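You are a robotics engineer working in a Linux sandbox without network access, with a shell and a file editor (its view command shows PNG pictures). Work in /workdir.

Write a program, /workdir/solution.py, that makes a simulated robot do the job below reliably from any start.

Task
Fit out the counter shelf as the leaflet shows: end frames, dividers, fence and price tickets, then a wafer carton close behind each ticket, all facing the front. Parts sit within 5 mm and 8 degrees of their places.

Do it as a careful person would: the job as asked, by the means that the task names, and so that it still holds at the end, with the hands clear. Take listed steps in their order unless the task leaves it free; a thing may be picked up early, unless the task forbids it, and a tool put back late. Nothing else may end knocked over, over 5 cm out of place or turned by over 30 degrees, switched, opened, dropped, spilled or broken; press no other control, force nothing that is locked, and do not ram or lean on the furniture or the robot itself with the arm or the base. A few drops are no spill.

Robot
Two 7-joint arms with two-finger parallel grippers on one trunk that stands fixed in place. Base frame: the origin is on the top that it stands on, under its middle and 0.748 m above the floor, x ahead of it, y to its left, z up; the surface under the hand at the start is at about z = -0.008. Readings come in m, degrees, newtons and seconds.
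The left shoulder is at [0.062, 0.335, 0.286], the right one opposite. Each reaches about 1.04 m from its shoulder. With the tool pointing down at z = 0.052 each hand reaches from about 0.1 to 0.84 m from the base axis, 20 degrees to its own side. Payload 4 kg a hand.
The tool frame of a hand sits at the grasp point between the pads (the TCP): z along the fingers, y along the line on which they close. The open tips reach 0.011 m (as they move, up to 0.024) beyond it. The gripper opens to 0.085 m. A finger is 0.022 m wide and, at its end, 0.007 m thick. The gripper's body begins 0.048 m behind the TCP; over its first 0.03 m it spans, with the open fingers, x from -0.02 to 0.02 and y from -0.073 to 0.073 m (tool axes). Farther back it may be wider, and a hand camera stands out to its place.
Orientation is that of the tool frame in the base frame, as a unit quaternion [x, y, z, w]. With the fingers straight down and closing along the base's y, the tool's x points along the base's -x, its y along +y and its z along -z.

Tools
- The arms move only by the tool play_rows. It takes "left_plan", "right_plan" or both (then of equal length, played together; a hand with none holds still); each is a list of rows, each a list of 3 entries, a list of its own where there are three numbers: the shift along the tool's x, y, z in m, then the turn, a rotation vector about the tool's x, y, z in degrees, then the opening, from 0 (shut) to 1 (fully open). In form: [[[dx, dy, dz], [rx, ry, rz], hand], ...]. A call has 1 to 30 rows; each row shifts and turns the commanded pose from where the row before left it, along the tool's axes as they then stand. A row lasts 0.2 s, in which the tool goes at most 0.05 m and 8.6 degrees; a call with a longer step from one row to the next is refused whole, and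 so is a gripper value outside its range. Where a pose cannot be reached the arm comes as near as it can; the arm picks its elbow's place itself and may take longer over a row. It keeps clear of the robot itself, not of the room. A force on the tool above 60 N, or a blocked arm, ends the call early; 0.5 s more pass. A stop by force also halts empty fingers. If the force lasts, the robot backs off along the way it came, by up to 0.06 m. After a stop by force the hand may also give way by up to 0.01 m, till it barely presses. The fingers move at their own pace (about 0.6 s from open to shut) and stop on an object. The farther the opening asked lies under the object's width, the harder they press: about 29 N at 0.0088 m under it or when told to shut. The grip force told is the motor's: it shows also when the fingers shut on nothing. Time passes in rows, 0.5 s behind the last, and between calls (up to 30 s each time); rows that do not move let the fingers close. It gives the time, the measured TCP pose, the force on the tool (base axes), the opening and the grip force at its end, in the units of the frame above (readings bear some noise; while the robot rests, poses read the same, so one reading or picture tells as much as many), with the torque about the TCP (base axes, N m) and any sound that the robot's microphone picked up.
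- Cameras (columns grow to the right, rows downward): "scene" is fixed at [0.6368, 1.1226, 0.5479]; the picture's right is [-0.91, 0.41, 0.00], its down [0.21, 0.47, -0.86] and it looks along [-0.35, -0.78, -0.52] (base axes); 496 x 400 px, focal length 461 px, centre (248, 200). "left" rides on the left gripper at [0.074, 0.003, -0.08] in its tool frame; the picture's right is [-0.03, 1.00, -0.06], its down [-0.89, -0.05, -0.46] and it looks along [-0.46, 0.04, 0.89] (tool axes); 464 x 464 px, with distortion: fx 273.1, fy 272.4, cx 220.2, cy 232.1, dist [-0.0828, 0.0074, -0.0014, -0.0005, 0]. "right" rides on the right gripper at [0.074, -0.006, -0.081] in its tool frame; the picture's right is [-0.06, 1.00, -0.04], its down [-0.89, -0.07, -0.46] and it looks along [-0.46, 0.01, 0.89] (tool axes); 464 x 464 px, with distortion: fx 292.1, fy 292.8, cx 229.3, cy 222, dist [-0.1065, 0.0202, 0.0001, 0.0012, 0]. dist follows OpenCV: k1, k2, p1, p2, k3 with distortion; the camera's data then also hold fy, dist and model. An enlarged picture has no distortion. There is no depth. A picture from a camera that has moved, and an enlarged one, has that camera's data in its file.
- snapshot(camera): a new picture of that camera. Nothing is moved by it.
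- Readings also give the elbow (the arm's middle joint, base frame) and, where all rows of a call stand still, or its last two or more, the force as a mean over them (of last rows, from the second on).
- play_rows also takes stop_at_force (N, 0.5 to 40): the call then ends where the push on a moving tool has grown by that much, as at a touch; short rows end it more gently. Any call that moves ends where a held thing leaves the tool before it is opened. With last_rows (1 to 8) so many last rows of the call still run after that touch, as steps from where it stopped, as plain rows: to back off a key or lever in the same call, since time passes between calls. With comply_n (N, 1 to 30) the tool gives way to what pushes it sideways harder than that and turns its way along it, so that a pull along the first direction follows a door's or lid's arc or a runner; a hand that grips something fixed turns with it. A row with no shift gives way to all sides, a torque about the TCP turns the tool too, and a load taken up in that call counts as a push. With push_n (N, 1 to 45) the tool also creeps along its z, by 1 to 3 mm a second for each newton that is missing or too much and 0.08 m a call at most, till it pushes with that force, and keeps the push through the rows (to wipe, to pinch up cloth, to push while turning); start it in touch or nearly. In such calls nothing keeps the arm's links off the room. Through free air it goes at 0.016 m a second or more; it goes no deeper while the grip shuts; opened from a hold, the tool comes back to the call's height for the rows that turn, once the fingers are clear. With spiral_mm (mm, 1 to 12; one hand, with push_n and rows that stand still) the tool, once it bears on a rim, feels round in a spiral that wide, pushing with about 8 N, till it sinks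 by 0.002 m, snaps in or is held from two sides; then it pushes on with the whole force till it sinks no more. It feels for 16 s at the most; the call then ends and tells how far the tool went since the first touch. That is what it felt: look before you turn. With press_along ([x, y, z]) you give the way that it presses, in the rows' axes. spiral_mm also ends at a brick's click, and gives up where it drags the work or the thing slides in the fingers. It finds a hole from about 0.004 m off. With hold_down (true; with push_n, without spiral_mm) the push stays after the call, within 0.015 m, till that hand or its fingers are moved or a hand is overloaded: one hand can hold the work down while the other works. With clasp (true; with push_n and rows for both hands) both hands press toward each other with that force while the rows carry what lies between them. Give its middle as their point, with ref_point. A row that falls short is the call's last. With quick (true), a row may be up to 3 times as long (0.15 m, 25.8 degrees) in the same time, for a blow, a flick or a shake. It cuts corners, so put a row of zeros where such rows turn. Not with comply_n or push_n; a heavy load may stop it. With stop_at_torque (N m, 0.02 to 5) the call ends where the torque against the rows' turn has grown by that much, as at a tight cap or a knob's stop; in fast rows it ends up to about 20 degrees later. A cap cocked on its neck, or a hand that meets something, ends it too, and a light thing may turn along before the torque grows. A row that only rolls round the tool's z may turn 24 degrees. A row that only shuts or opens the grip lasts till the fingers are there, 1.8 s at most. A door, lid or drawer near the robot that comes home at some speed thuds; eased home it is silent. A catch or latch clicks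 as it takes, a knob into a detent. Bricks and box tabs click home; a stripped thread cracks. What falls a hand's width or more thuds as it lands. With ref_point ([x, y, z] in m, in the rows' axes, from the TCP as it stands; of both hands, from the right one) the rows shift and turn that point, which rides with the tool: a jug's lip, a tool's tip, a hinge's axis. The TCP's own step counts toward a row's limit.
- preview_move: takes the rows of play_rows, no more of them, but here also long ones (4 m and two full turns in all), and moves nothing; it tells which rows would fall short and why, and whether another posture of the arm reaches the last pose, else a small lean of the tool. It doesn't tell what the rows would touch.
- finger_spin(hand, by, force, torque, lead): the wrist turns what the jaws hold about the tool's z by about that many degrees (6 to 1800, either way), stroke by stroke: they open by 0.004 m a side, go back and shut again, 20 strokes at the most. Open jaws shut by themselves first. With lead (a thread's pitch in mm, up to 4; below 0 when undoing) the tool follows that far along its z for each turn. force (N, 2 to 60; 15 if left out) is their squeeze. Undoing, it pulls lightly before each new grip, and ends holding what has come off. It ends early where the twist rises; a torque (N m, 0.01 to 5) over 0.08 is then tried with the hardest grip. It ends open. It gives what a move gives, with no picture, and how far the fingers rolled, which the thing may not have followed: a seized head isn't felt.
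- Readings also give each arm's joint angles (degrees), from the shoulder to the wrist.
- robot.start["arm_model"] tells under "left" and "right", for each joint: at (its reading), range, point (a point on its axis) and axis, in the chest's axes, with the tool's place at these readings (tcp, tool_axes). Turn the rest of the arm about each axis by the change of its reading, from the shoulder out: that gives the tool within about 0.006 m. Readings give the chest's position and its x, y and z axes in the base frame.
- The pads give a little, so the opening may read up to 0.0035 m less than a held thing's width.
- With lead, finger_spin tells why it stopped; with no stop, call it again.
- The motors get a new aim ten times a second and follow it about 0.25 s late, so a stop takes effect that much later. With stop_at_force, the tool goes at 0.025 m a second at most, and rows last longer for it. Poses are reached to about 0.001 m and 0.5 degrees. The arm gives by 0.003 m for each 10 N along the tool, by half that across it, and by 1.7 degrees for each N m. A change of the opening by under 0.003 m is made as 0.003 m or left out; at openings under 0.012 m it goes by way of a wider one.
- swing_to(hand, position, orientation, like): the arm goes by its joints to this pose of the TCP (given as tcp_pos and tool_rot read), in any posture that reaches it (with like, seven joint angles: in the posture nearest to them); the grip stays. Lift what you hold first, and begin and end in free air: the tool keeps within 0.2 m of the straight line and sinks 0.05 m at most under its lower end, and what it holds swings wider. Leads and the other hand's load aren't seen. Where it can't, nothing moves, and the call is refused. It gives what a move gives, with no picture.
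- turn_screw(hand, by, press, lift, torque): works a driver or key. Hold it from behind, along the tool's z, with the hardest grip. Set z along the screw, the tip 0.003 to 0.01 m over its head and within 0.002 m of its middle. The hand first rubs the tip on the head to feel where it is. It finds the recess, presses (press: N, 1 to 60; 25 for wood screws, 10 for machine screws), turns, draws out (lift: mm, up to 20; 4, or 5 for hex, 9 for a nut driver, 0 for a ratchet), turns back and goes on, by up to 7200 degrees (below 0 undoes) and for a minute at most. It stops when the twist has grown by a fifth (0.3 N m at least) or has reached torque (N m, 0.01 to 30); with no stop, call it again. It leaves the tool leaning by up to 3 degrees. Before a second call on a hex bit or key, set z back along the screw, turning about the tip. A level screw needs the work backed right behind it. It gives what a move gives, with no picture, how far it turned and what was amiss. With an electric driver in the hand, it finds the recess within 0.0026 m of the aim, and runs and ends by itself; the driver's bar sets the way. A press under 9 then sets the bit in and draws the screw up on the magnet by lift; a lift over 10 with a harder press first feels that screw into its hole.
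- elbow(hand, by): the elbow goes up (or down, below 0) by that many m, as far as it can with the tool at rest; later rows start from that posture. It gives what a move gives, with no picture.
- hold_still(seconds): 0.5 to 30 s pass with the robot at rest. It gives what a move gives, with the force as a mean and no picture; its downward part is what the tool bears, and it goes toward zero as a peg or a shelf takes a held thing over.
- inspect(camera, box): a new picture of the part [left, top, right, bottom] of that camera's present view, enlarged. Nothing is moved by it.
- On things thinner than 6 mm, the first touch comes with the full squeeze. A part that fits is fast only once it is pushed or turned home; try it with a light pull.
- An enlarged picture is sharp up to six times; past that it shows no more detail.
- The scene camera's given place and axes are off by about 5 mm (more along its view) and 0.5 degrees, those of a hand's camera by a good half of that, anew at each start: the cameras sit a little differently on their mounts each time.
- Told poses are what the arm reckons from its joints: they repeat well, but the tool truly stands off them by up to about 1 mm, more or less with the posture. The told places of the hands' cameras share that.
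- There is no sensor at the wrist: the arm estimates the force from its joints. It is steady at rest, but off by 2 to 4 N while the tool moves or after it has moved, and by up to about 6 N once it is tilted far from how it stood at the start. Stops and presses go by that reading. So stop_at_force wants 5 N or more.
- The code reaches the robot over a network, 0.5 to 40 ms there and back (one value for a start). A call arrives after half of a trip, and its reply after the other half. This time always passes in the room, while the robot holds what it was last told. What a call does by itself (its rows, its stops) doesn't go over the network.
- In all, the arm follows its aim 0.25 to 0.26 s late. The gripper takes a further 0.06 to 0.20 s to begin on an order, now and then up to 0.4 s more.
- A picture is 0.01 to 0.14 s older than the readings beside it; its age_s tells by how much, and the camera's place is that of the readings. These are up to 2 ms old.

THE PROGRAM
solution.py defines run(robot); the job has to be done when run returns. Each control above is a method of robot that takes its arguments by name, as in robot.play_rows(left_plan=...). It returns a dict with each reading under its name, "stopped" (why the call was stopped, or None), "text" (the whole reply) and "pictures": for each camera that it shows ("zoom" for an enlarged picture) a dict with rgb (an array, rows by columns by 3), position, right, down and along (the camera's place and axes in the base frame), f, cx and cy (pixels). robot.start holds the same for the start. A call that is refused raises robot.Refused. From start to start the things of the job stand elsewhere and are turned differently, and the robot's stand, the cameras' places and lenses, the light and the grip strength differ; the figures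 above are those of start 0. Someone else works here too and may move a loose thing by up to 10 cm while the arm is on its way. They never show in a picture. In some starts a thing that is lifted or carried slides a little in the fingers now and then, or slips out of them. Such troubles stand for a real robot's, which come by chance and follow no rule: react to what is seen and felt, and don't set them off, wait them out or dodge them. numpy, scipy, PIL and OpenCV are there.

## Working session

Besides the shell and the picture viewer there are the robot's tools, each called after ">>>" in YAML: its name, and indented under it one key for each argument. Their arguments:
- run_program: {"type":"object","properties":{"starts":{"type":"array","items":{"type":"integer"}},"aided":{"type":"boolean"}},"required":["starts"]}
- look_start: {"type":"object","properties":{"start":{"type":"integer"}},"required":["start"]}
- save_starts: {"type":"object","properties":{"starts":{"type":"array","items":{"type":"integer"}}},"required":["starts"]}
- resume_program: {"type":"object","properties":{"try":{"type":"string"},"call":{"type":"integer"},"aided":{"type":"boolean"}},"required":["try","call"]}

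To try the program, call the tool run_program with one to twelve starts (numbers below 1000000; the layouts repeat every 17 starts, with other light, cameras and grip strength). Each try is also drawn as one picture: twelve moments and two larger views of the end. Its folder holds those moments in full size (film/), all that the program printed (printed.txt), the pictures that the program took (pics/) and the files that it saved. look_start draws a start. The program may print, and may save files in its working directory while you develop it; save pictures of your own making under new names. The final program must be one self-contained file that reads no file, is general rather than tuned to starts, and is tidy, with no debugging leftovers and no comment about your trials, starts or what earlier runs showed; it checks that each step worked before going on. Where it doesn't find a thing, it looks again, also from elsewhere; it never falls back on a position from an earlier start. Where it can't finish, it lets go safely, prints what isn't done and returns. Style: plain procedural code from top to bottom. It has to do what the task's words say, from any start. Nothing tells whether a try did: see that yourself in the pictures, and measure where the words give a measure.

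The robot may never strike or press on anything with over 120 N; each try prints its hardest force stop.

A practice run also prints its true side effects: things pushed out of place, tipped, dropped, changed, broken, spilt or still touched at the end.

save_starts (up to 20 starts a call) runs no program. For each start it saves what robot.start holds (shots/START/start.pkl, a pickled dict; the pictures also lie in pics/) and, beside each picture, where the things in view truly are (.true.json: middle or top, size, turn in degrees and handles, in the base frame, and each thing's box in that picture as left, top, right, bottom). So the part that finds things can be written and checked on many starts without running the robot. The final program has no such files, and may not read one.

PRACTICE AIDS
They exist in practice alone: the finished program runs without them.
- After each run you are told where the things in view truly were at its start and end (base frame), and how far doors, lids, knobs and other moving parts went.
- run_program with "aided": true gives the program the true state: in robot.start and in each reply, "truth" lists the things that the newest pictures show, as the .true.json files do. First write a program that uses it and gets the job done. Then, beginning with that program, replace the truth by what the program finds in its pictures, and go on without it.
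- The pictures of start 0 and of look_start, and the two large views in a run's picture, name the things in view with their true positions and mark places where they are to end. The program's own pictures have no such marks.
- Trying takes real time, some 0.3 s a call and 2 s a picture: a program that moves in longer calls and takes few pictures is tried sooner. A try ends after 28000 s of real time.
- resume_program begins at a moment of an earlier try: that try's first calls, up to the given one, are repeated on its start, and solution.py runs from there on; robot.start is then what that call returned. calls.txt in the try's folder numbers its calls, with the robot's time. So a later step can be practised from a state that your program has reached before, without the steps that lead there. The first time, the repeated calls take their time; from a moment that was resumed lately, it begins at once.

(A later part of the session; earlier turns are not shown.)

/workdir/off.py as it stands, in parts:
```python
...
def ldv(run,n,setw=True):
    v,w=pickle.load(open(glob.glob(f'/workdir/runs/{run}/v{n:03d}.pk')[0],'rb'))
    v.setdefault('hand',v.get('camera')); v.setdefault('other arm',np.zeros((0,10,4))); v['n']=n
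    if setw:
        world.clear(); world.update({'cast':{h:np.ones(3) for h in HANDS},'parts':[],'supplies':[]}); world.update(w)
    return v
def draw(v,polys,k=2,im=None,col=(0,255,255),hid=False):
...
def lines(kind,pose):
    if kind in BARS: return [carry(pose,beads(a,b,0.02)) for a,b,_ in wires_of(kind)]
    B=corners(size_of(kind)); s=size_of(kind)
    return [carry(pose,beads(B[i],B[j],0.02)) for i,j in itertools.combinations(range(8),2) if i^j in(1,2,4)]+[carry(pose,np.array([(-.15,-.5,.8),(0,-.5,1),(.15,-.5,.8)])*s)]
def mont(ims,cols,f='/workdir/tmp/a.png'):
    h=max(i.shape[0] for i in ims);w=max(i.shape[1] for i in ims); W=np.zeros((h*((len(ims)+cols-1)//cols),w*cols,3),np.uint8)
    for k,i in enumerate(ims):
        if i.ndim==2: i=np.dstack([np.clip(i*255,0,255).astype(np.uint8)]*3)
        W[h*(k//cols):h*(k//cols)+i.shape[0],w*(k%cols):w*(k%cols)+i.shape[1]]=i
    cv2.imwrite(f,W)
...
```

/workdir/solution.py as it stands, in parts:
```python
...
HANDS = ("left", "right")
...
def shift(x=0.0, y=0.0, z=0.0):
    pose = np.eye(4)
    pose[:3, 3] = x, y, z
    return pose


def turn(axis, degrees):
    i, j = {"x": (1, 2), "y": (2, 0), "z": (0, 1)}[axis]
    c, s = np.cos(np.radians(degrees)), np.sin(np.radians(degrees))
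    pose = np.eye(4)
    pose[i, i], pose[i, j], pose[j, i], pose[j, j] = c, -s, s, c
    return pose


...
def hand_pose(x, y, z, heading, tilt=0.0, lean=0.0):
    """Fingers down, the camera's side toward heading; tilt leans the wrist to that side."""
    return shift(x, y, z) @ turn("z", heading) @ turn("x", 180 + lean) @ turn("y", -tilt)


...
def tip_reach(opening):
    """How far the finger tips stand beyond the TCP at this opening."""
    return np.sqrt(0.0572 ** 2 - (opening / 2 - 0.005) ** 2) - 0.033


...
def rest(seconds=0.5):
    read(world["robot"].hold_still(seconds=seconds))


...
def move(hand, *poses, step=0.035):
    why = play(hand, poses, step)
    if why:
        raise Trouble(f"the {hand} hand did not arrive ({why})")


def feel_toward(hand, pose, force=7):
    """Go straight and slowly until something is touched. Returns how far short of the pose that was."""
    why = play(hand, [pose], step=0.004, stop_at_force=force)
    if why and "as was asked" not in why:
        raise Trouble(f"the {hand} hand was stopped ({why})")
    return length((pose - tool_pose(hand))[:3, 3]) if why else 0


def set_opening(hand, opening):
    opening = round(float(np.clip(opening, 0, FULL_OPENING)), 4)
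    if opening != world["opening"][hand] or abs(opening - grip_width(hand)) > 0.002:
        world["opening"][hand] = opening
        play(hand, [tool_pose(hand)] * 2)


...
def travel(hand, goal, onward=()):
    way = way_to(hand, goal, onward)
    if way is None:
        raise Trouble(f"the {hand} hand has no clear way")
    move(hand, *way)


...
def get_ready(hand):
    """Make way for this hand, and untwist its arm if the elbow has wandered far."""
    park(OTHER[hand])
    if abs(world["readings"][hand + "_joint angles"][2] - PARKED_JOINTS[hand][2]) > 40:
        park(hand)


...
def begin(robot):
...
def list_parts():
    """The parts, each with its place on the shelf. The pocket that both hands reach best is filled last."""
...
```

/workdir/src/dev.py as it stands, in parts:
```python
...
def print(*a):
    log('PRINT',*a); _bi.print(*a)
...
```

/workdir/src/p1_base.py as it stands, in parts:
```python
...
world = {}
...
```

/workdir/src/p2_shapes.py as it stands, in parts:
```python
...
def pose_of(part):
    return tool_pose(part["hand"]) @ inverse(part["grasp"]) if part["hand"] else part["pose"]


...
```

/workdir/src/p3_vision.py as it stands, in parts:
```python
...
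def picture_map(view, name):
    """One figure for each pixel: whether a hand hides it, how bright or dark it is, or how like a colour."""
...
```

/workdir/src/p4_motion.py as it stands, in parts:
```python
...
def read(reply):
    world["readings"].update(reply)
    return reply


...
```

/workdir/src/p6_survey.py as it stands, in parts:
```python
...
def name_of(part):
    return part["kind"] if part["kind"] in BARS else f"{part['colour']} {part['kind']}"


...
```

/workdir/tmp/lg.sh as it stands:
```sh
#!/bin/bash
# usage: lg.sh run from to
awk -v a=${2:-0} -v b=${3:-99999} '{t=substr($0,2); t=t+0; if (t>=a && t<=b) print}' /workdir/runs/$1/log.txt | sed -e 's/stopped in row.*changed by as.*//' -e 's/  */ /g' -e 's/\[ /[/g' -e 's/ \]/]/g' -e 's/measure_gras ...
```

```bash
cd /workdir; cat > tmp/v2.py <<'E'
exec(open('/workdir/off.py').read())
run,name,cols=sys.argv[1],sys.argv[2],int(sys.argv[3]); ims=[]
for n in sys.argv[4:]:
    m=n.endswith('m'); v=ldv(run,int(n.rstrip('m')))
    ps=[p for p in world['parts'] if name in name_of(p) and p['pose'] is not None]
    if m: ims.append(picture_map(v,ps[0]['colour'])*1.2); continue
    ims.append(draw(v,sum([lines(p['kind'],pose_of(p)) for p in ps],[]),k=1))
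mont(ims,cols)
E
python3 tmp/v2.py 017_start9 "green carton" 4 143 146 147 148 143m 146m 147m 148m 149 150 151 154; grep -A6 'v151' runs/017_start9/moves.txt | head -8 | cut -c1-250
```

```text
[981.8 v151] l [[0.319, 0.364, 0.141, 37.771, 0.915, -3.263]] miss [-0.5 -0.8 -0.2] q [-13.2, 9.2, -1.4, 133.7, -5.3, 36.6, -21.8] model (22, 8) w 0.0468 0.0 F [-0.4, 0.6, -1.3] None []
[983.7 v151] l [[0.318, 0.365, 0.142, 37.987, 1.011, -3.289], [0.318, 0.365, 0.142, 37.987, 1.011, -3.289]] miss [ 0.3  0.1 -0.6] q [-13.2, 9.1, -1.3, 133.7, -5.3, 36.7, -21.9] model (22, 7) w 0.0216 20.2 F [-0.8, 0.5, 1.5] None []
[984.8 v151] l [[0.318, 0.365, 0.142, 37.984, 0.903, -3.327], [0.318, 0.365, 0.142, 37.984, 0.903, -3.327]] miss [0.2 0.1 0.4] q [-13.2, 9.1, -1.3, 133.7, -5.3, 36.6, -21.8] model (22, 6) w 0.0392 0.1 F [-0.3, 0.3, -2.3] None []
[987.8 v151] l [[0.317, 0.368, 0.19, 37.984, 0.903, -3.327]] miss [-0.2 -0.1  0.3] q [-13.4, 2.7, -0.8, 128.6, -4.5, 48.1, -22.4] model (23, 6) w 0.0392 0.1 F [-0.4, 1.2, -3.5] None []
[988.5 v151] l [[0.317, 0.368, 0.194, 37.984, 0.903, -3.327]] miss [ 0.3 -0.   0. ] q [-13.4, 2.3, -0.8, 128.0, -4.4, 49.2, -22.4] model (23, 6) w 0.0392 0.1 F [0.2, 1.4, -4.0] None []
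[994.0 v151] l [[0.317, 0.368, 0.194, 37.984, 0.903, -3.327], [0.321, 0.455, 0.231, 180.0, -0.0, -0.0], [0.321, 0.455, 0.231, 180.0, -0.0, -0.0]] miss [ 0.6 -0.4 -0.5] q [-16.4, 2.8, 9.6, 119.0, -0.3, 58.4, -153.8] model (155, 2) w 0.0392 0.0 F [-1.1
[1001.8 v152] l [[0.321, 0.454, 0.231, 179.885, -0.229, -0.114], [0.318, 0.269, 0.231, 0.0, -0.0, -0.0], [0.318, 0.269, 0.231, 0.0, -0.0, -0.0]] miss [1.2 0.  0.3] q [3.5, 0.3, -9.9, 121.7, 0.4, 58.1, -13.9] model (14, 5) w 0.0392 0.1 F [-0.4, 2.3, -
[1010.2 v153] l [[0.32, 0.269, 0.23, 0.229, -0.001, 0.344], [0.32, 0.269, 0.23, 0.229, -0.001, 0.344]] miss [ 0.  -0.1  0. ] q [3.2, 0.4, -9.5, 121.7, -0.2, 58.1, -13.0] model (13, 5) w 0.0472 0.0 F [-0.3, 1.9, -1.9] None []
```

View /workdir/tmp/a.png

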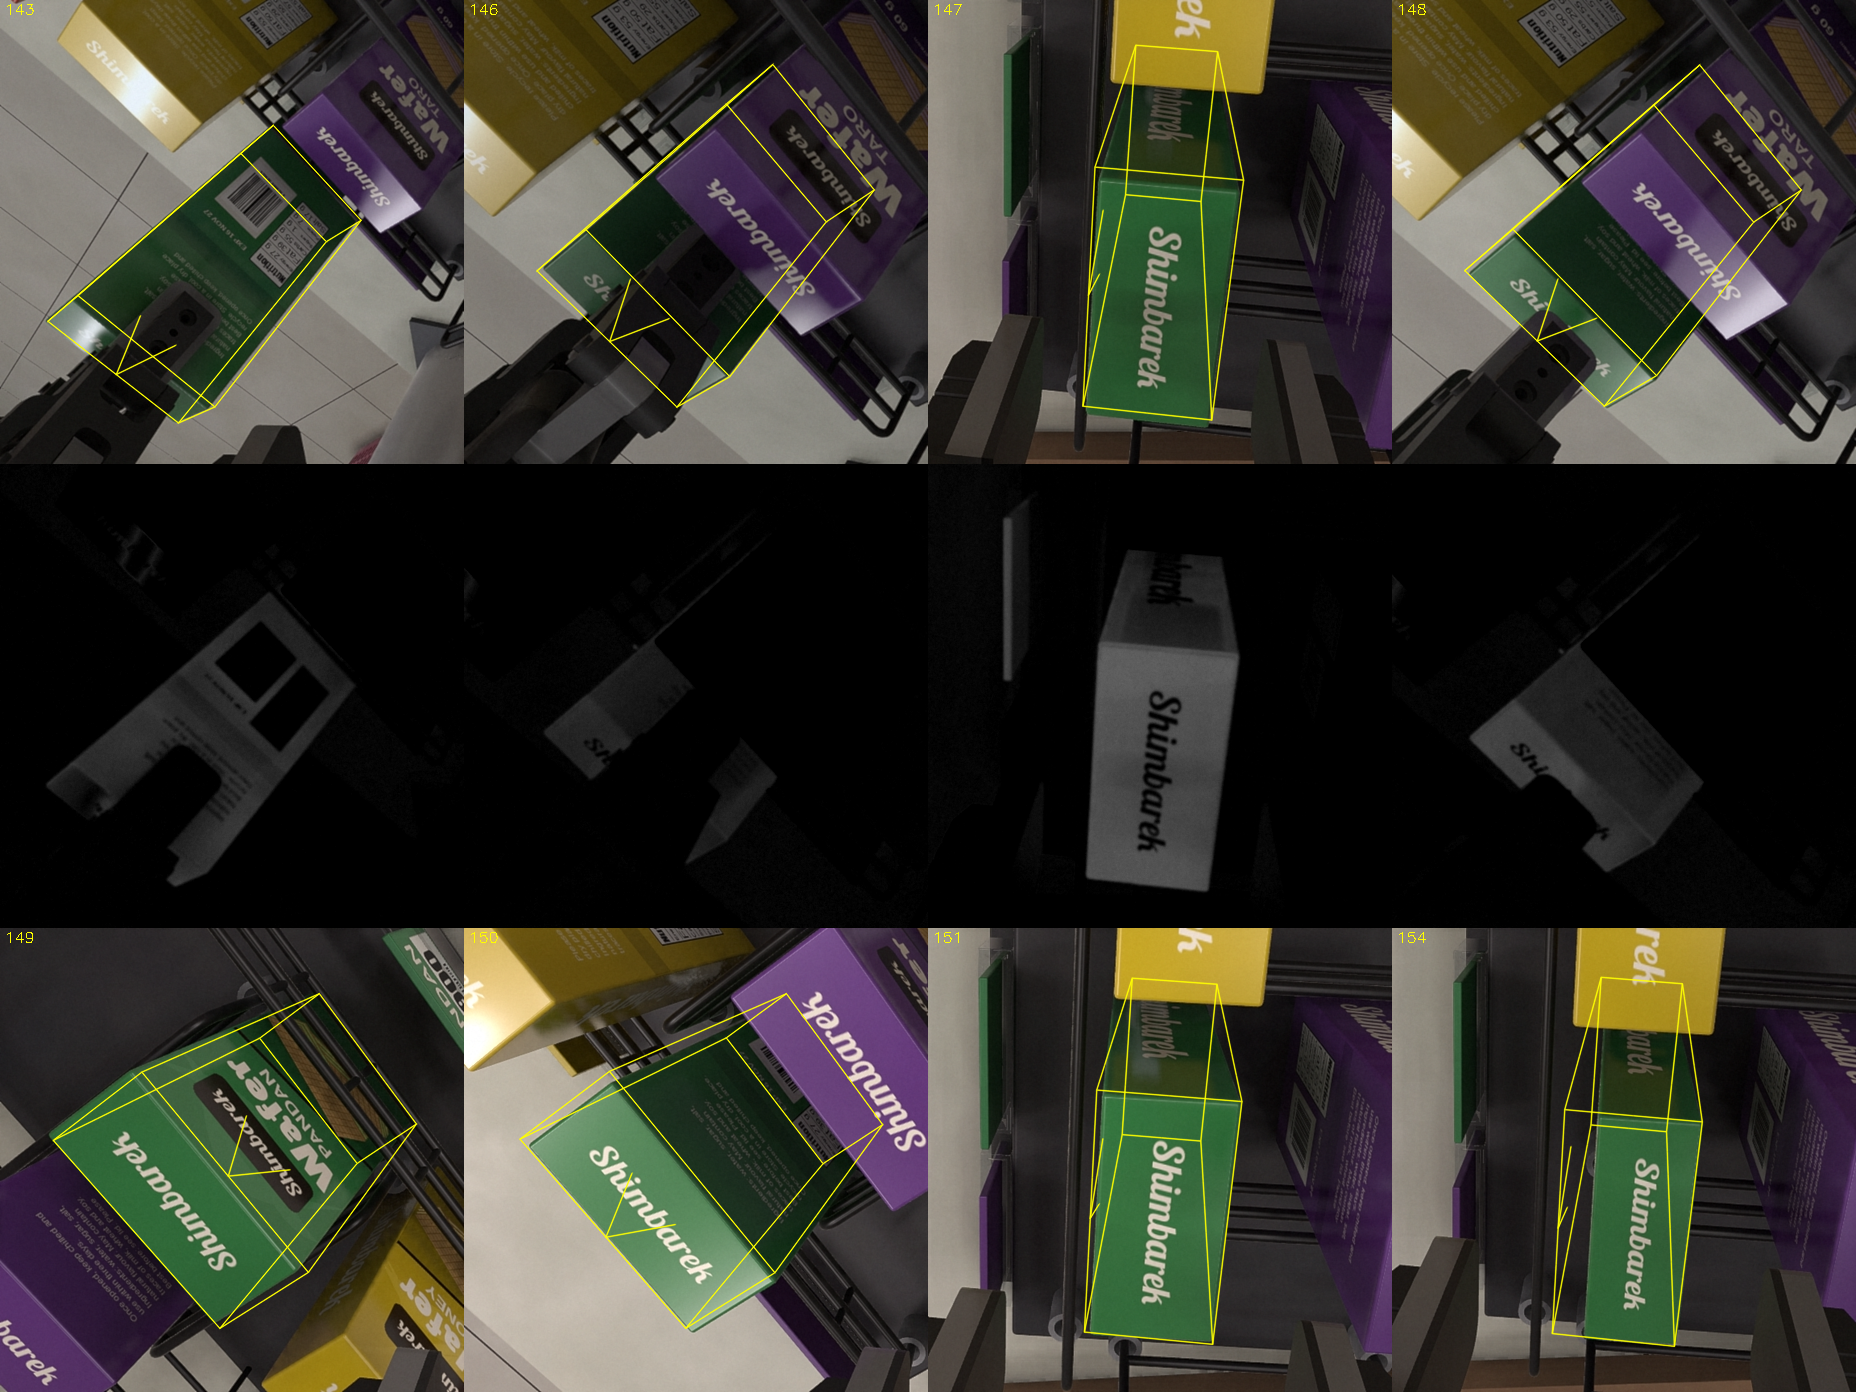

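```bash
cd /workdir; tmp/lg.sh 017_start16 | cut -c1-150 | grep -v 'drift' | awk '{t=substr($1,2)+0} t<1180' | grep -v 'fit fs:set_down m 0.[89]\|fit mg m 0.9\|fit mg m 1\|fit take m 0.9\|fit take m 1'
```

```text
[142.1 v25] take end frame 
[167.1 v26] took left [51. 0. 3.] depth 0.028 w 0.0035/0.0041 29.6
[167.1 v26] set_down end frame left [-159. 51. 31.]
[186.6 v32] take end frame 
[205.6 v33] took left [51. 10. 3.] depth 0.028 w 0.0039/0.0041 29.5
[205.6 v33] set_down end frame left [159. 51. 31.]
[208.4 v33] stop left travel short [-393.3 -210.9 -119.] F [0.1, 0.7, -0.1] stopped in row 7 (left hand): the held thing left the tool; the comman hea
[208.4 v33] PRINT The end frame: the left hand did not arrive (stopped in row 7 (left hand): the held thing left the tool; the commanded pose is now t
[208.4 v33] PRINT The end frame slipped out of the fingers.
[208.4 v33] search_for end frame 
[234.1 v39] fit fs:search_for m 0.13 s 0.96 [-0.2 -1.8 -0.1] [2.2 0. -0.2] TRUE [-31.5 -50.6 -35.9] yaw 6 tilt 90/1
[234.1 v39] examine end frame 
[259.3 v41] fit examine m 1.00 s 1.00 [-0.1 -0.6 -0.2] [-1.8 0.1 -0.3] TRUE [-0.2 1.6 0.8] yaw 0 tilt 90/89
[259.3 v41] take end frame 
[271.2 v42] stop left take short [-0.3 -0.4 -5.6] F [1.0, -2.7, 1.3] 
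[275.0 v42] took left [57. -0. 2.] depth 0.0 w 0.0039/0.0035 29.4
[275.0 v42] hand_over end frame left [-192. 31. 173.]
[286.1 v43] stop right look_at short [-54.1 -18.9 -31.2] F [-0.3, 2.7, 1.4] stopped in row 1 (left hand): the held thing left the tool; the comman
[286.1 v43] PRINT The end frame: the right hand did not arrive (stopped in row 1 (left hand): the held thing left the tool; the commanded pose is now 
[286.1 v43] PRINT The end frame slipped out of the fingers.
[286.1 v43] search_for end frame 
[325.4 v49] fit fs:search_for m 0.23 s 0.93 [0.1 4.7 -0.3] [-0. 0. -3.8] TRUE [-5.3 77.4 1.4] yaw -176 tilt 4/0
[368.1 v55] examine end frame 
[382.6 v57] fit examine m 0.98 s 0.97 [-0.3 -1.1 -0.2] [-0.1 0. -1.2] TRUE [-0.3 -0.1 -1.5] yaw 179 tilt 92/92
[382.6 v57] take end frame 
[400.1 v58] stop right take short [-0.5 0.2 -1.1] F [-1.4, -0.4, -1.8] stopped in row 7 (right hand): the held thing left the tool; the comma
[400.1 v58] PRINT The end frame: the right hand was stopped (stopped in row 7 (right hand): the held thing left the tool; the commanded pose is now th
[400.1 v58] PRINT The end frame slipped out of the fingers.
[400.1 v58] search_for end frame 
[438.2 v64] fit fs:search_for m 0.13 s 0.85 [-0.5 -2.3 -0.2] [2.2 0. -0.5] TRUE [-0.4 84.6 -2.] yaw -179 tilt 4/2
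[438.2 v64] examine end frame 
[453.4 v66] fit examine m 0.98 s 0.98 [-0.1 -0.1 -0.1] [-1. 0. 0.3] TRUE [0.2 0.6 -0.7] yaw 0 tilt 92/92
[453.4 v66] take end frame 
[469.4 v67] took right [42. -46. 2.] depth 0.0 w 0.0039/0.0035 29.0
[469.4 v67] hand_over end frame right [-18. 68. 174.]
[496.1 v70] take end frame right
[506.6 v71] fit take m 0.81 s 0.67 [-3.7 0. -1.] [-0.6 0.2 0.5] TRUE [3.2 -0.2 1.4] yaw 0 tilt 49/49
[514.8 v71] took left [-32. -2. -48.] depth 0.028 w 0.0039/0.0041 29.8
[514.8 v71] set_down end frame left [159. 51. 31.]
[536.5 v74] stop left seat short [0.2 -0.5 -1.8] F [1.1, -0.2, 1.0] 
[536.5 v75] fit mg m 0.89 s 0.72 [-0.2 0.1 -0.2] [-0.1 0.1 -0.1] TRUE [0.4 0.2 -0.6] yaw 0 tilt 0/0
[540.6 v77] take divider 
[563.1 v78] took left [51. 0. -2.] depth 0.028 w 0.0039/0.0041 29.0
[563.1 v78] set_down divider left [-80. 51. 31.]
[578.7 v81] stop left seat short [-0.4 0.2 -1.6] F [1.9, -0.2, -0.5] 
[583.2 v84] take divider 
[605.8 v85] took left [51. 0. -3.] depth 0.028 w 0.0035/0.0041 29.8
[605.8 v85] set_down divider left [0. 51. 31.]
[621.2 v88] stop left seat short [0.1 -0.2 -2.1] F [0.5, -1.0, 0.7] 
[625.5 v91] take divider 
[649.0 v92] took left [51. 10. -2.] depth 0.028 w 0.0039/0.0041 29.3
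[649.0 v92] set_down divider left [80. 51. 31.]
[664.7 v95] stop left seat short [0.8 -0.8 -1.3] F [-0.2, 0.5, 1.2] 
[668.8 v98] take red carton 
[690.6 v99] took right [49. 0. -0.] depth 0.028 w 0.0285/0.0306 7.3
[690.6 v99] set_down red carton right [119. 69. 31.]
[710.4 v103] fit mg m 0.88 s 0.54 [0.1 0. 0.7] [0. -0.2 0.] TRUE [-0.6 0.1 -0.8] yaw 0 tilt 0/0
[714.6 v105] take yellow carton 
[740.5 v106] stop left take short [-1.2 -0.1 11.8] F [2.7, 0.0, -1.1] stopped in row 5 (left hand): the held thing left the tool; the comman
[740.5 v106] PRINT The yellow carton: the left hand was stopped (stopped in row 5 (left hand): the held thing left the tool; the commanded pose is now
[740.5 v106] PRINT The yellow carton slipped out of the fingers.
[740.5 v106] search_for yellow carton 
[772.3 v112] fit fs:search_for m 0.81 s 1.00 [-0.1 -0.4 -2.8] [0.4 -0.4 -0.] TRUE [-0.5 1.2 2.9] yaw 0 tilt 0/0
[772.3 v112] examine yellow carton 
[782.1 v114] fit examine m 0.71 s 0.85 [-0.7 1.3 1.8] [-1.9 0.2 0.4] TRUE [0.2 -0.2 1.] yaw 0 tilt 0/2
[782.1 v114] take yellow carton 
[796.3 v115] fit take m 0.62 s 1.00 [0.1 -5.3 0.2] [0. 0. 0.1] TRUE [0. 5.1 0.8] yaw 0 tilt 0/2
[796.3 v115] PRINT The yellow carton: it is not where it was.
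[796.3 v115] examine yellow carton 
[806.2 v117] fit examine m 0.77 s 0.82 [0.8 -9.9 -1.3] [-8.7 -0.9 -0.3] TRUE [-0.7 9.3 3.7] yaw 0 tilt 0/11
[806.2 v117] take yellow carton 
[812.5 v118] fit take m 0.74 s 1.00 [0.2 0.4 1.9] [0.2 0. 0.8] TRUE [-0.8 8.9 1.8] yaw -1 tilt 0/11
[818.8 v118] stop right close_on short [0.9 0.1 -0.2] F [-0.3, 0.1, 1.1] stopped in row 2 (right hand): the held thing left the tool; the comma
[824.5 v118] PRINT The yellow carton: the fingers did not get hold of it.
[824.5 v118] examine yellow carton 
[834.8 v120] fit examine m 0.47 s 0.70 [-1.5 13.9 7.] [-13.6 -2.6 -6.] TRUE [-0.7 23.3 -10.8] yaw 3 tilt 57/25
[834.8 v120] search_for yellow carton 
[857.5 v126] fit fs:search_for m 0.23 s 1.00 [4.5 4.6 -0.6] [-0.7 0.4 -1.9] TRUE [-4. 18.2 -16.] yaw 0 tilt 57/1
[857.5 v126] examine yellow carton 
[907.9 v128] fit examine m 0.81 s 0.85 [-0.1 -1.3 -0.4] [2.2 0. -0.6] TRUE [0.2 -4.1 -0.1] yaw 0 tilt 57/57
[907.9 v128] take yellow carton 
[920.6 v129] stop right close_on short [-0.3 0.2 -0.6] F [-0.6, 1.5, 0.5] stopped in row 2 (right hand): the held thing left the tool; the comma
[923.5 v129] took right [136. -33. 0.] depth 0.028 w 0.0569/0.0612 8.9
[923.5 v129] hand_over yellow carton right [215. 51. 165.]
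[961.4 v132] fit mg m 0.84 s 0.42 [1.7 -8.7 0.5] [0.7 -0.1 -1.4] TRUE [-1.5 4.8 -0.7] yaw 0 tilt 44/44
[961.4 v132] take yellow carton right
[976.3 v133] fit take m 0.55 s 0.35 [-0.6 0.3 -0.2] [0. -0. 0.8] TRUE [-1. 4.6 -0.4] yaw 0 tilt 44/44
[987.8 v133] PRINT The yellow carton: the fingers did not get hold of it.
[987.8 v133] hand_over yellow carton right [215. 51. 165.]
[1030.8 v136] fit mg m 0.82 s 0.40 [-1.1 -0.4 0.8] [0.3 -0.7 0.2] TRUE [-0.5 5.1 -1.6] yaw 0 tilt 44/44
[1030.8 v136] take yellow carton right
[1042.6 v137] fit take m 0.60 s 0.54 [0.7 1. 0.] [0.2 0.1 0.8] TRUE [-1.3 4.1 -1.6] yaw 0 tilt 44/44
[1053.2 v137] PRINT The yellow carton: the fingers did not get hold of it.
[1053.2 v137] hand_over yellow carton right [215. 51. 165.]
[1095.3 v140] fit mg m 0.83 s 0.40 [0. -0. -0.1] [0.2 0.2 0.1] TRUE [-1.1 5.4 -1.7] yaw 0 tilt 44/44
[1095.3 v140] take yellow carton right
[1111.1 v141] fit take m 0.63 s 0.51 [-2.6 1.5 -1.] [0.1 0.7 0.4] TRUE [1.4 3.9 -0.7] yaw 0 tilt 44/44
[1122.1 v141] took left [-47. 26. -44.] depth 0.02 w 0.0242/0.0306 1.3
[1122.1 v141] PRINT The yellow carton slipped out of the fingers.
[1122.1 v141] slide 0.09
[1126.6 v141] stop left park short [0.9 -1.5 1.2] F [-0.2, -0.6, 0.1] None heard: thud
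[1143.0 v141] stop right slide_insert short [-0.3 0.1 -12.3] F [-1.6, -0.4, 2.3] 
[1145.2 v141] stop right slide_insert short [-0.2 -0.2 -11.8] F [-0.6, 0.8, -0.3] 
[1147.6 v141] stop right slide_insert short [0.5 0.7 -12.1] F [-0.6, -0.3, 1.8] 
[1150.0 v141] stop right slide_insert short [0. -0.3 -11.8] F [-1.3, -1.3, 0.1] 
[1152.3 v141] stop right slide_insert short [-0.6 -0.3 -12.] F [-0.2, -1.7, 1.1] 
[1155.6 v141] PRINT Held up: the delivery insert did not slide.
[1155.6 v141] slide 0.09
[1162.7 v141] stop right slide_insert short [-0.4 -0.8 -11.9] F [0.1, 0.7, 1.0] 
[1165.0 v141] stop right slide_insert short [0.2 -0.2 -12.1] F [-2.0, -0.3, 1.4] 
[1167.2 v141] stop right slide_insert short [-0.4 -0.1 -12.2] F [-1.1, -0.8, 0.5] 
[1169.7 v141] stop right slide_insert short [0.2 0. -11.9] F [-0.5, -1.2, 2.1] 
[1172.0 v141] stop right slide_insert short [0.2 0.4 -12.] F [-1.9, -0.3, 0.2] 
[1175.3 v141] PRINT Held up: the delivery insert did not slide.
[1175.3 v141] slide 0.09
 File "solution.py", line 1803, in run
 try: _run(_Proxy(robot))
 ~~~~^^^^^^^^^^^^^^^
 File "solution.py", line 1721, in run
 attempt(fit_out)
 ~~~~~~~^^^^^^^^^
 File "solution.py", line 1619, in attempt
 step(*arguments)
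 ~~~~^^^^^^^^^^^^
 File "solution.py", line 1711, in fit_out
 install(part)
 ~~~~~~~^^^^^^
 File "solution.py", line 1606, in install
 step(part)
 ~~~~^^^^^^
 File "solution.py", line 1794, in g
 log(name,name_of(part),part['hand'] or '',*[(1000*carry(inverse(world['shelf']),p[:3,3])).round() for p in a]); f(part,*a)
 ~^^^^^^^^^
 File "solution.py", line 1380, in take
 set_opening(hand, grasp["opening"])
 ~~~~~~~~~~~^^^^^^^^^^^^^^^^^^^^^^^^
 File "solution.py", line 836, in set_opening
 play(hand, [tool_pose(hand)] * 2)
 ~~~~^^^^^^^^^^^^^^^^^^^^^^^^^^^^^
 File "solution.py", line 1759, in play
 if world['readings']['time']>_LIMIT: raise RuntimeError('dev time limit')
 ^^^^^^^^^^^^^^^^^^^^^^^^^^^^^^^^^^^^
RuntimeError: dev time limit
```

```bash
cd /workdir; grep 'v106\]' runs/017_start16/moves.txt | head -5 | sed -e 's/q \[.*model//' | cut -c1-260; grep 'v106' runs/017_start16/log.txt | head -1; echo; for r in 017_start4 017_start9 017_start16 015_start2; do grep -h 'took.*depth 0.028 w 0.02' runs/$r/log.txt | awk '{printf "%s %s; ", $(NF-1), $NF}'; grep -h took runs/$r/log.txt | head -1 | awk '{print $NF}'; done; grep -n 'v129\]' runs/017_start16/moves.txt | head -4 | sed -e 's/q \[.*model//' | cut -c1-260
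```

```text
[737.9 v106] l [[0.146, 0.138, 0.125, -132.7, 9.994, 0.397]] miss [0.6 1.2 0.4]  (-42, 95) w 0.0488 0.0 F [1.4, 0.6, 0.3] None []
[739.2 v106] l [[0.145, 0.138, 0.124, -132.69, 10.002, 0.624], [0.145, 0.138, 0.124, -132.69, 10.002, 0.624]] miss [-0.  -0.  -0.2]  (-42, 94) w 0.0285 12.9 F [1.5, 0.7, 0.5] None []
[740.5 v106] l [[0.145, 0.139, 0.153, -132.586, 9.998, 0.633]] miss [ 1.2 -0.7 11.8]  (-45, 84) w 0.0269 0.0 F [2.7, 0.0, -1.1] stopped in row 5 (left hand): the held thing left the tool; the commanded pose is now the  []
[747.3 v106] l [[0.146, 0.139, 0.189, -132.805, 9.926, 0.205], [0.217, 0.365, 0.248, -36.394, 6.561, 0.2], [0.22, 0.6, 0.34, 50.0, -0.0, -0.0], [0.22, 0.6, 0.34, 50.0, -0.0, -0.0]] miss [-0.3 -0.7  0.4]  (-10, 5) w 0.0269 0.0 F [-0.4, -1.3, -0.7] None []
[748.8 v106] r [[0.3, -0.1, 0.37, 45.178, 0.15, -0.062], [0.3, -0.1, 0.37, 45.178, 0.15, -0.062]] miss [0. 0. 0.]  (1, 8) w 0.085 0.0 F [-0.9, 0.2, 0.2] None []
[733.7 v106]    fit take  m 1.00 s 1.00 [-0.6  0.  -0.3] [-0.2 -0.  -0.3] TRUE [-0.1  0.7  0.4] yaw 0 tilt 0/1

0.0280/0.0297 10.0; 0.0280/0.0297 8.6; 0.0280/0.0297 8.0; 0.0284/0.0297 9.3; 0.0280/0.0297 9.7; 0.0284/0.0297 7.6; 26.4
0.0276/0.0294 9.8; 0.0272/0.0294 9.2; 0.0276/0.0294 10.0; 0.0280/0.0294 10.3; 0.0272/0.0294 8.5; 0.0276/0.0294 8.6; 33.5
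0.0285/0.0306 7.3; 29.6
0.0266/0.0284 8.4; 0.0263/0.0284 8.0; 0.0263/0.0284 7.6; 0.0266/0.0284 7.4; 33.1
219:[918.8 v129] r [[0.101, 0.18, 0.076, 136.04, -32.934, 0.155]] miss [0.1 0.7 0.2]  (124, 128) w 0.0792 0.0 F [-1.1, 1.0, 0.8] None []
220:[920.6 v129] r [[0.102, 0.181, 0.076, 135.984, -32.857, 0.255], [0.102, 0.181, 0.076, 135.984, -32.857, 0.255]] miss [ 0.   0.1 -0.7]  (124, 128) w 0.0581 0.1 F [-0.6, 1.5, 0.5] stopped in row 2 (right hand): the held thing left the tool; the commanded pos
221:[921.5 v129] r [[0.102, 0.18, 0.077, 135.984, -32.857, 0.255], [0.102, 0.18, 0.077, 135.984, -32.857, 0.255]] miss [-0.1 -0.  -0.2]  (124, 128) w 0.0569 10.3 F [-0.4, 1.3, 1.4] None []
222:[923.5 v129] r [[0.102, 0.18, 0.105, 135.984, -32.857, 0.255]] miss [ 0.7 -0.2 -0.1]  (118, 120) w 0.0569 8.9 F [-0.7, 1.6, -0.1] None []
```

```bash
cd /workdir; for v in v154 v160 v163; do grep "$v\]" runs/017_start9/moves.txt | head -4 | sed -e 's/ l .*model//' | cut -c1-120; done; for v in v118 v133 v141; do grep "$v\]" runs/017_start16/moves.txt | head -4 | sed -e 's/ [lr] .*model//' | cut -c1-120; done; grep "v143\]\|v145\]" runs/017_start9/moves.txt | sed -e 's/ [lr] .*model//' | cut -c1-120
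```

```text
[1017.5 v154] (23, 9) w 0.0472 0.1 F [-0.2, -0.2, -0.8] None []
[1018.9 v154] (22, 9) w 0.026 0.0 F [0.1, -0.3, -1.9] None []
[1019.8 v154] (22, 9) w 0.0232 0.2 F [0.2, -0.4, -1.8] None []
[1020.9 v154] (22, 9) w 0.0392 0.1 F [0.1, -0.3, -1.8] None []
[1078.2 v160] (11, 16) w 0.0472 0.2 F [-1.3, 1.0, -2.4] None []
[1079.3 v160] (11, 15) w 0.0265 0.0 F [-1.0, 1.2, -3.8] None []
[1080.3 v160] (11, 16) w 0.0232 0.0 F [-1.1, 1.2, -3.8] None []
[1081.4 v160] (11, 16) w 0.0392 0.0 F [-1.0, 1.2, -3.8] None []
[1116.3 v163] (-158, 9) w 0.0472 0.1 F [-0.2, 0.9, -2.7] None []
[1117.6 v163] (-159, 9) w 0.0265 0.1 F [0.0, 1.4, -3.3] None []
[1118.5 v163] (-159, 9) w 0.0232 0.0 F [0.0, 1.3, -3.3] None []
[1119.7 v163] (-159, 9) w 0.0392 0.0 F [-0.1, 1.4, -3.3] None []
[816.5 v118] (-56, 24) w 0.0491 0.1 F [-0.4, 1.3, 1.0] None []
[818.8 v118] (-57, 24) w 0.0296 0.1 F [-0.3, 0.1, 1.1] stopped in row 2 (right hand): the held thing left the tool; the 
[820.4 v118] (-57, 24) w 0.0246 0.1 F [-0.8, -0.1, -0.2] None []
[821.6 v118] (-57, 24) w 0.0406 0.2 F [0.5, 0.7, 0.5] None []
[980.5 v133] (-67, 177) w 0.0488 0.2 F [1.1, -0.9, 0.6] None []
[981.8 v133] (-67, 177) w 0.0277 2.1 F [2.9, 1.8, -2.2] None []
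[982.8 v133] (-67, 176) w 0.0254 2.0 F [2.2, 3.1, -3.1] None []
[984.7 v133] (-67, 176) w 0.041 0.1 F [0.0, -0.8, 0.0] None []
[1114.9 v141] (-52, 12) w 0.0491 0.1 F [2.4, 0.3, -0.8] None []
[1116.3 v141] (-52, 12) w 0.0277 1.3 F [3.0, 3.3, -2.2] None []
[1117.2 v141] (-52, 12) w 0.0246 2.8 F [3.0, 4.9, -2.1] None []
[1119.2 v141] (-100, 158) w 0.0714 0.0 F [-1.8, 0.8, 0.1] None []
[939.5 v145] (30, 4) w 0.0272 8.0 F [0.2, 0.4, -2.2] None []
[945.2 v145] (31, 19) w 0.0272 8.7 F [-0.5, 0.7, -0.3] stopped in row 24 (left hand): the force on the tool changed by a
```

```bash
cd /workdir; python3 - <<'E'
exec(open('/workdir/off.py').read())
for run,nm,ns in(('017_start16','honey',(105,106,107,115,119,128,130,134,141,150)),('017_start9','pandan',(151,152,160))):
  for n in ns:
    v=ldv(run,n); t=[t for t in v['truth'] if nm in t['name']]
    if t: print(n,{k:x for k,x in t[0].items() if k not in('name','box','boxes')})
E
python3 tmp/v2.py 017_start16 "yellow carton" 4 106 115 118 129
```

```text
105 {'centre': [0.145, 0.137, 0.066], 'size': [0.061, 0.031, 0.127], 'yaw': 47.0, 'tilt': 0, 'foot_top_z': [0.003, 0.13]}
106 {'centre': [0.145, 0.137, 0.066], 'size': [0.061, 0.031, 0.127], 'yaw': 47.0, 'tilt': 0, 'foot_top_z': [0.003, 0.13]}
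107 {'centre': [0.145, 0.137, 0.066], 'size': [0.061, 0.031, 0.127], 'yaw': 47.0, 'tilt': 0, 'foot_top_z': [0.003, 0.13]}
115 {'centre': [0.145, 0.137, 0.066], 'size': [0.061, 0.031, 0.127], 'yaw': 47.0, 'tilt': 0, 'foot_top_z': [0.003, 0.13]}
119 {'centre': [0.13, 0.153, 0.049], 'size': [0.061, 0.031, 0.127], 'yaw': 46.0, 'tilt': 57, 'foot_top_z': [0.002, 0.097]}
128 {'centre': [0.13, 0.153, 0.049], 'size': [0.061, 0.031, 0.127], 'yaw': 46.0, 'tilt': 57, 'foot_top_z': [0.002, 0.097]}
130 {'centre': [0.186, 0.203, 0.209], 'size': [0.061, 0.031, 0.127], 'yaw': -45.0, 'tilt': 44, 'foot_top_z': [0.153, 0.266]}
134 {'centre': [0.186, 0.203, 0.209], 'size': [0.061, 0.031, 0.127], 'yaw': -45.0, 'tilt': 44, 'foot_top_z': [0.153, 0.266]}
141 {'centre': [0.185, 0.203, 0.209], 'size': [0.061, 0.031, 0.127], 'yaw': -45.0, 'tilt': 44, 'foot_top_z': [0.153, 0.266]}
150 {'centre': [0.273, 0.635, 0.01], 'size': [0.061, 0.031, 0.127], 'yaw': -29.0, 'tilt': 90, 'foot_top_z': [-0.005, 0.026]}
151 {'centre': [0.319, 0.364, 0.085], 'size': [0.059, 0.029, 0.123], 'yaw': -142.0, 'tilt': 0, 'foot_top_z': [0.024, 0.147]}
152 {'centre': [0.322, 0.36, 0.085], 'size': [0.059, 0.029, 0.123], 'yaw': -142.0, 'tilt': 0, 'foot_top_z': [0.024, 0.147]}
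160 {'centre': [0.322, 0.36, 0.085], 'size': [0.059, 0.029, 0.123], 'yaw': -142.0, 'tilt': 0, 'foot_top_z': [0.024, 0.147]}
```

View /workdir/tmp/a.png

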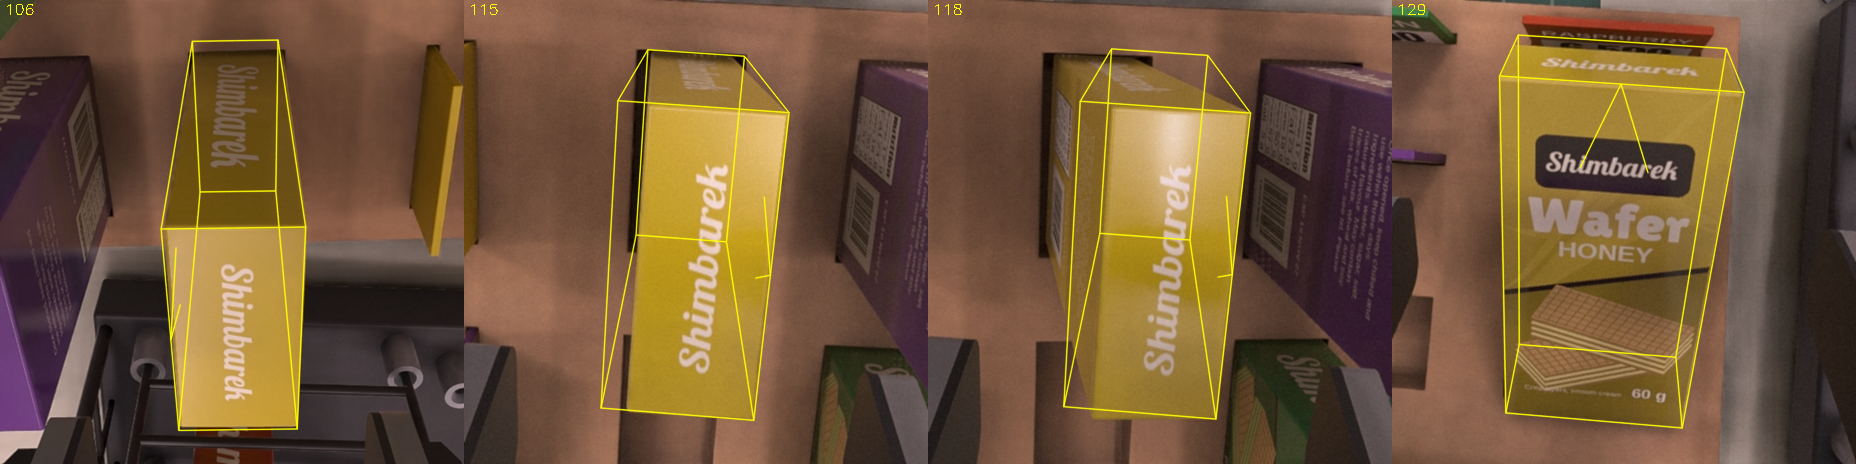

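```bash
cd /workdir/src; cat > x7.py <<'E'

def run(robot):
    begin(robot); T=robot.start['truth']; T=T['things'] if isinstance(T,dict) else T
    sh=[t for t in T if t['name']=='counter shelf'][0]; s=sh['size'][0]/0.336; z=sh['foot_top_z'][0]
    world.update(scale=s,counter=z); world['shelf']=shift(*sh['centre'][:2],z)@turn('z',sh['yaw'])@shift(y=-0.032*s)
    world['parts']=list_parts(); C=[t for t in T if 'carton' in t['name']]; C.sort(key=lambda t:t['centre'][0]+0.3*t['centre'][1])
    P=world['parts'][10:10+len(C)]
    for p,t in zip(P,C): p.update(pose=shift(*t['centre'][:2],z+0.004)@turn('z',t['yaw']%180),lost=False)
    out=[]; w=0.03*s
    def rec(h,tag,o):
        set_opening(h,o); r=world['readings']; out.append((h,tag,o,r[h+'_grip_width'],r[h+'_grip_force'],r['stopped'])); return r[h+'_grip_force']
    for h in HANDS:
        for o in np.arange(0.026,0.0281,0.0002):
            for pre in (0.034,0.048):
                set_opening(h,pre); rec(h,'free%d'%(pre*1000),o)
    for k,p in enumerate(P):
        h='right' if k<2 else 'left'
        try:
            get_ready(h); set_opening(h,0.048); tool=p['pose']@hand_pose(0,0,0.125*s-0.028+tip_reach(w),0)
            travel(h,shift(z=0.06)@tool,[tool]); feel_toward(h,tool); top=0
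            for u in np.repeat(np.arange(0.0009,0.0065,0.0003),2):
                set_opening(h,w+0.004); f=rec(h,k,w-u)
                if f>8: rest(1.5); r=world['readings']; out.append((h,k,w-u,r[h+'_grip_width'],r[h+'_grip_force'],'held')); f2=r[h+'_grip_force']
                top=max(top,f)
                if top>8 and (f<1 or f2<1 or f>19): break
            set_opening(h,0.048); move(h,shift(z=0.06)@tool)
        except Trouble as e: print(e)
    _pk.dump((w,out),open('grip.pk','wb'))
E
cat p[0-9]_*.py dev.py x7.py > ../solution.py
```

```text
(no output)
```

>>> run_program:
  starts: [9,16,3]
  aided: true

```text
start 9: the program ran to its end; ended at 515 s after 426 calls; force stops 0; side effects: wj wafers red broken; wj wafers yellow broken; wj wafers green broken; wj wafers purple broken; picture: runs/018_start9/film.png
truly, at the start (base frame, m): counter shelf middle [0.368, 0.366, 0.07], turned -142.0 degrees; wire fence middle [0.635, 0.636, 0.028], turned -43.0 degrees; tall end frame middle [0.658, 0.483, 0.049], turned -133.0 degrees; tall end frame middle [0.614, 0.524, 0.049], turned -133.0 degrees; low wire divider middle [0.569, 0.566, 0.029], turned -133.0 degrees; low wire divider middle [0.525, 0.605, 0.029], turned -133.0 degrees; low wire divider middle [0.482, 0.645, 0.029], turned -133.0 degrees; red price ticket middle [0.118, 0.268, 0.023], turned 46.0 degrees; raspberry wafer carton middle [0.179, 0.085, 0.06], turned 46.0 degrees; yellow price ticket middle [0.088, 0.174, 0.023], turned -134.0 degrees; honey wafer carton middle [0.241, 0.148, 0.06], turned 46.0 degrees; green price ticket middle [0.15, 0.237, 0.023], turned 46.0 degrees; pandan wafer carton middle [0.133, 0.129, 0.06], turned 46.0 degrees; purple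 price ticket middle [0.056, 0.205, 0.023], turned 46.0 degrees; taro wafer carton middle [0.195, 0.192, 0.06], turned 46.0 degrees; counter shelf leaflet middle [0.576, 0.083, 0.127], turned -142.0 degrees
truly, at the end (base frame, m): counter shelf middle [0.368, 0.366, 0.07], turned -142.0 degrees; wire fence middle [0.635, 0.636, 0.028], turned -43.0 degrees; tall end frame middle [0.658, 0.483, 0.049], turned -133.0 degrees; tall end frame middle [0.614, 0.524, 0.049], turned -133.0 degrees; low wire divider middle [0.569, 0.566, 0.029], turned -133.0 degrees; low wire divider middle [0.525, 0.605, 0.029], turned -133.0 degrees; low wire divider middle [0.482, 0.645, 0.029], turned -133.0 degrees; red price ticket middle [0.118, 0.268, 0.023], turned 46.0 degrees; raspberry wafer carton middle [0.179, 0.086, 0.06], turned 46.0 degrees; yellow price ticket middle [0.088, 0.174, 0.023], turned -134.0 degrees; honey wafer carton middle [0.241, 0.147, 0.06], turned 46.0 degrees; green price ticket middle [0.15, 0.237, 0.023], turned 46.0 degrees; pandan wafer carton middle [0.134, 0.13, 0.06], turned 46.0 degrees; purple price ticket middle [0.056, 0.205, 0.023], turned 46.0 degrees; taro wafer carton middle [0.196, 0.191, 0.06], turned 46.0 degrees; delivery insert middle [0.154, 0.171, 0.005], turned -134.0 degrees

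start 16: the program ran to its end; ended at 518 s after 423 calls; force stops 0; side effects: wj wafers red broken; wj wafers yellow broken; wj wafers green broken; wj wafers purple broken; picture: runs/018_start16/film.png
truly, at the start (base frame, m): counter shelf middle [0.296, 0.336, 0.077], turned -136.0 degrees; wire fence middle [0.596, 0.578, 0.033], turned -39.0 degrees; tall end frame middle [0.63, 0.421, 0.055], turned -129.0 degrees; tall end frame middle [0.582, 0.46, 0.055], turned -129.0 degrees; low wire divider middle [0.532, 0.501, 0.034], turned -129.0 degrees; low wire divider middle [0.484, 0.539, 0.034], turned -129.0 degrees; low wire divider middle [0.437, 0.578, 0.034], turned -129.0 degrees; red price ticket middle [0.061, 0.211, 0.028], turned 48.0 degrees; raspberry wafer carton middle [0.084, 0.068, 0.066], turned 49.0 degrees; yellow price ticket middle [0.096, 0.181, 0.028], turned -132.0 degrees; honey wafer carton middle [0.145, 0.137, 0.066], turned 47.0 degrees; pandan wafer carton middle [0.134, 0.024, 0.066], turned -132.0 degrees; purple price ticket middle [0.035, 0.112, 0.028], turned -132.0 degrees; taro wafer carton middle [0.195, 0.093, 0.066], turned 48.0 degrees; counter shelf leaflet middle [0.583, 0.092, 0.131], turned -132.0 degrees; drilled block middle [0.549, 0.52, 0.008], turned -129.0 degrees
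truly, at the end (base frame, m): counter shelf middle [0.296, 0.336, 0.077], turned -136.0 degrees; wire fence middle [0.596, 0.578, 0.033], turned -39.0 degrees; tall end frame middle [0.63, 0.421, 0.055], turned -129.0 degrees; tall end frame middle [0.582, 0.46, 0.055], turned -129.0 degrees; low wire divider middle [0.532, 0.501, 0.034], turned -129.0 degrees; low wire divider middle [0.484, 0.539, 0.034], turned -129.0 degrees; low wire divider middle [0.437, 0.578, 0.034], turned -129.0 degrees; red price ticket middle [0.061, 0.211, 0.028], turned 48.0 degrees; raspberry wafer carton middle [0.085, 0.069, 0.066], turned 49.0 degrees; yellow price ticket middle [0.096, 0.181, 0.028], turned -132.0 degrees; honey wafer carton middle [0.146, 0.137, 0.066], turned 47.0 degrees; green price ticket middle [0.001, 0.143, 0.028], turned 48.0 degrees; pandan wafer carton middle [0.134, 0.024, 0.066], turned -132.0 degrees; purple price ticket middle [0.035, 0.112, 0.028], turned -132.0 degrees; taro wafer carton middle [0.195, 0.093, 0.066], turned 48.0 degrees; delivery insert middle [0.103, 0.113, 0.009], turned -132.0 degrees

start 3: the program ran to its end; ended at 664 s after 500 calls; force stops 0; side effects: none; picture: runs/018_start3/film.png
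truly, at the start (base frame, m): counter shelf middle [0.342, 0.341, 0.07], turned -122.0 degrees; wire fence middle [0.581, 0.63, 0.026], turned -25.0 degrees; tall end frame middle [0.651, 0.489, 0.048], turned -115.0 degrees; tall end frame middle [0.596, 0.514, 0.048], turned -115.0 degrees; low wire divider middle [0.538, 0.54, 0.028], turned -115.0 degrees; low wire divider middle [0.483, 0.565, 0.028], turned -115.0 degrees; low wire divider middle [0.429, 0.591, 0.028], turned -115.0 degrees; red price ticket middle [0.038, 0.166, 0.022], turned 47.0 degrees; raspberry wafer carton middle [0.167, 0.046, 0.059], turned 47.0 degrees; yellow price ticket middle [0.132, 0.201, 0.022], turned 47.0 degrees; honey wafer carton middle [0.228, 0.113, 0.059], turned 47.0 degrees; green price ticket middle [0.071, 0.135, 0.022], turned -133.0 degrees; pandan wafer carton middle [0.18, 0.157, 0.059], turned -133.0 degrees; purple price ticket middle [0.099, 0.232, 0.022], turned -133.0 degrees; taro wafer carton middle [0.119, 0.091, 0.059], turned 47.0 degrees; drilled block middle [0.55, 0.563, 0.002], turned -115.0 degrees
truly, at the end (base frame, m): counter shelf middle [0.342, 0.341, 0.07], turned -122.0 degrees; wire fence middle [0.581, 0.63, 0.026], turned -25.0 degrees; tall end frame middle [0.651, 0.489, 0.048], turned -115.0 degrees; tall end frame middle [0.596, 0.514, 0.048], turned -115.0 degrees; low wire divider middle [0.538, 0.54, 0.028], turned -115.0 degrees; low wire divider middle [0.483, 0.565, 0.028], turned -115.0 degrees; low wire divider middle [0.429, 0.591, 0.028], turned -115.0 degrees; red price ticket middle [0.038, 0.166, 0.022], turned 47.0 degrees; raspberry wafer carton middle [0.167, 0.046, 0.059], turned 47.0 degrees; yellow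 price ticket middle [0.132, 0.202, 0.022], turned 47.0 degrees; honey wafer carton middle [0.228, 0.113, 0.059], turned 47.0 degrees; green price ticket middle [0.071, 0.135, 0.022], turned -133.0 degrees; pandan wafer carton middle [0.182, 0.157, 0.059], turned -133.0 degrees; purple price ticket middle [0.099, 0.232, 0.022], turned -133.0 degrees; taro wafer carton middle [0.118, 0.09, 0.059], turned 47.0 degrees; delivery insert middle [0.138, 0.134, 0.003], turned -133.0 degrees
```

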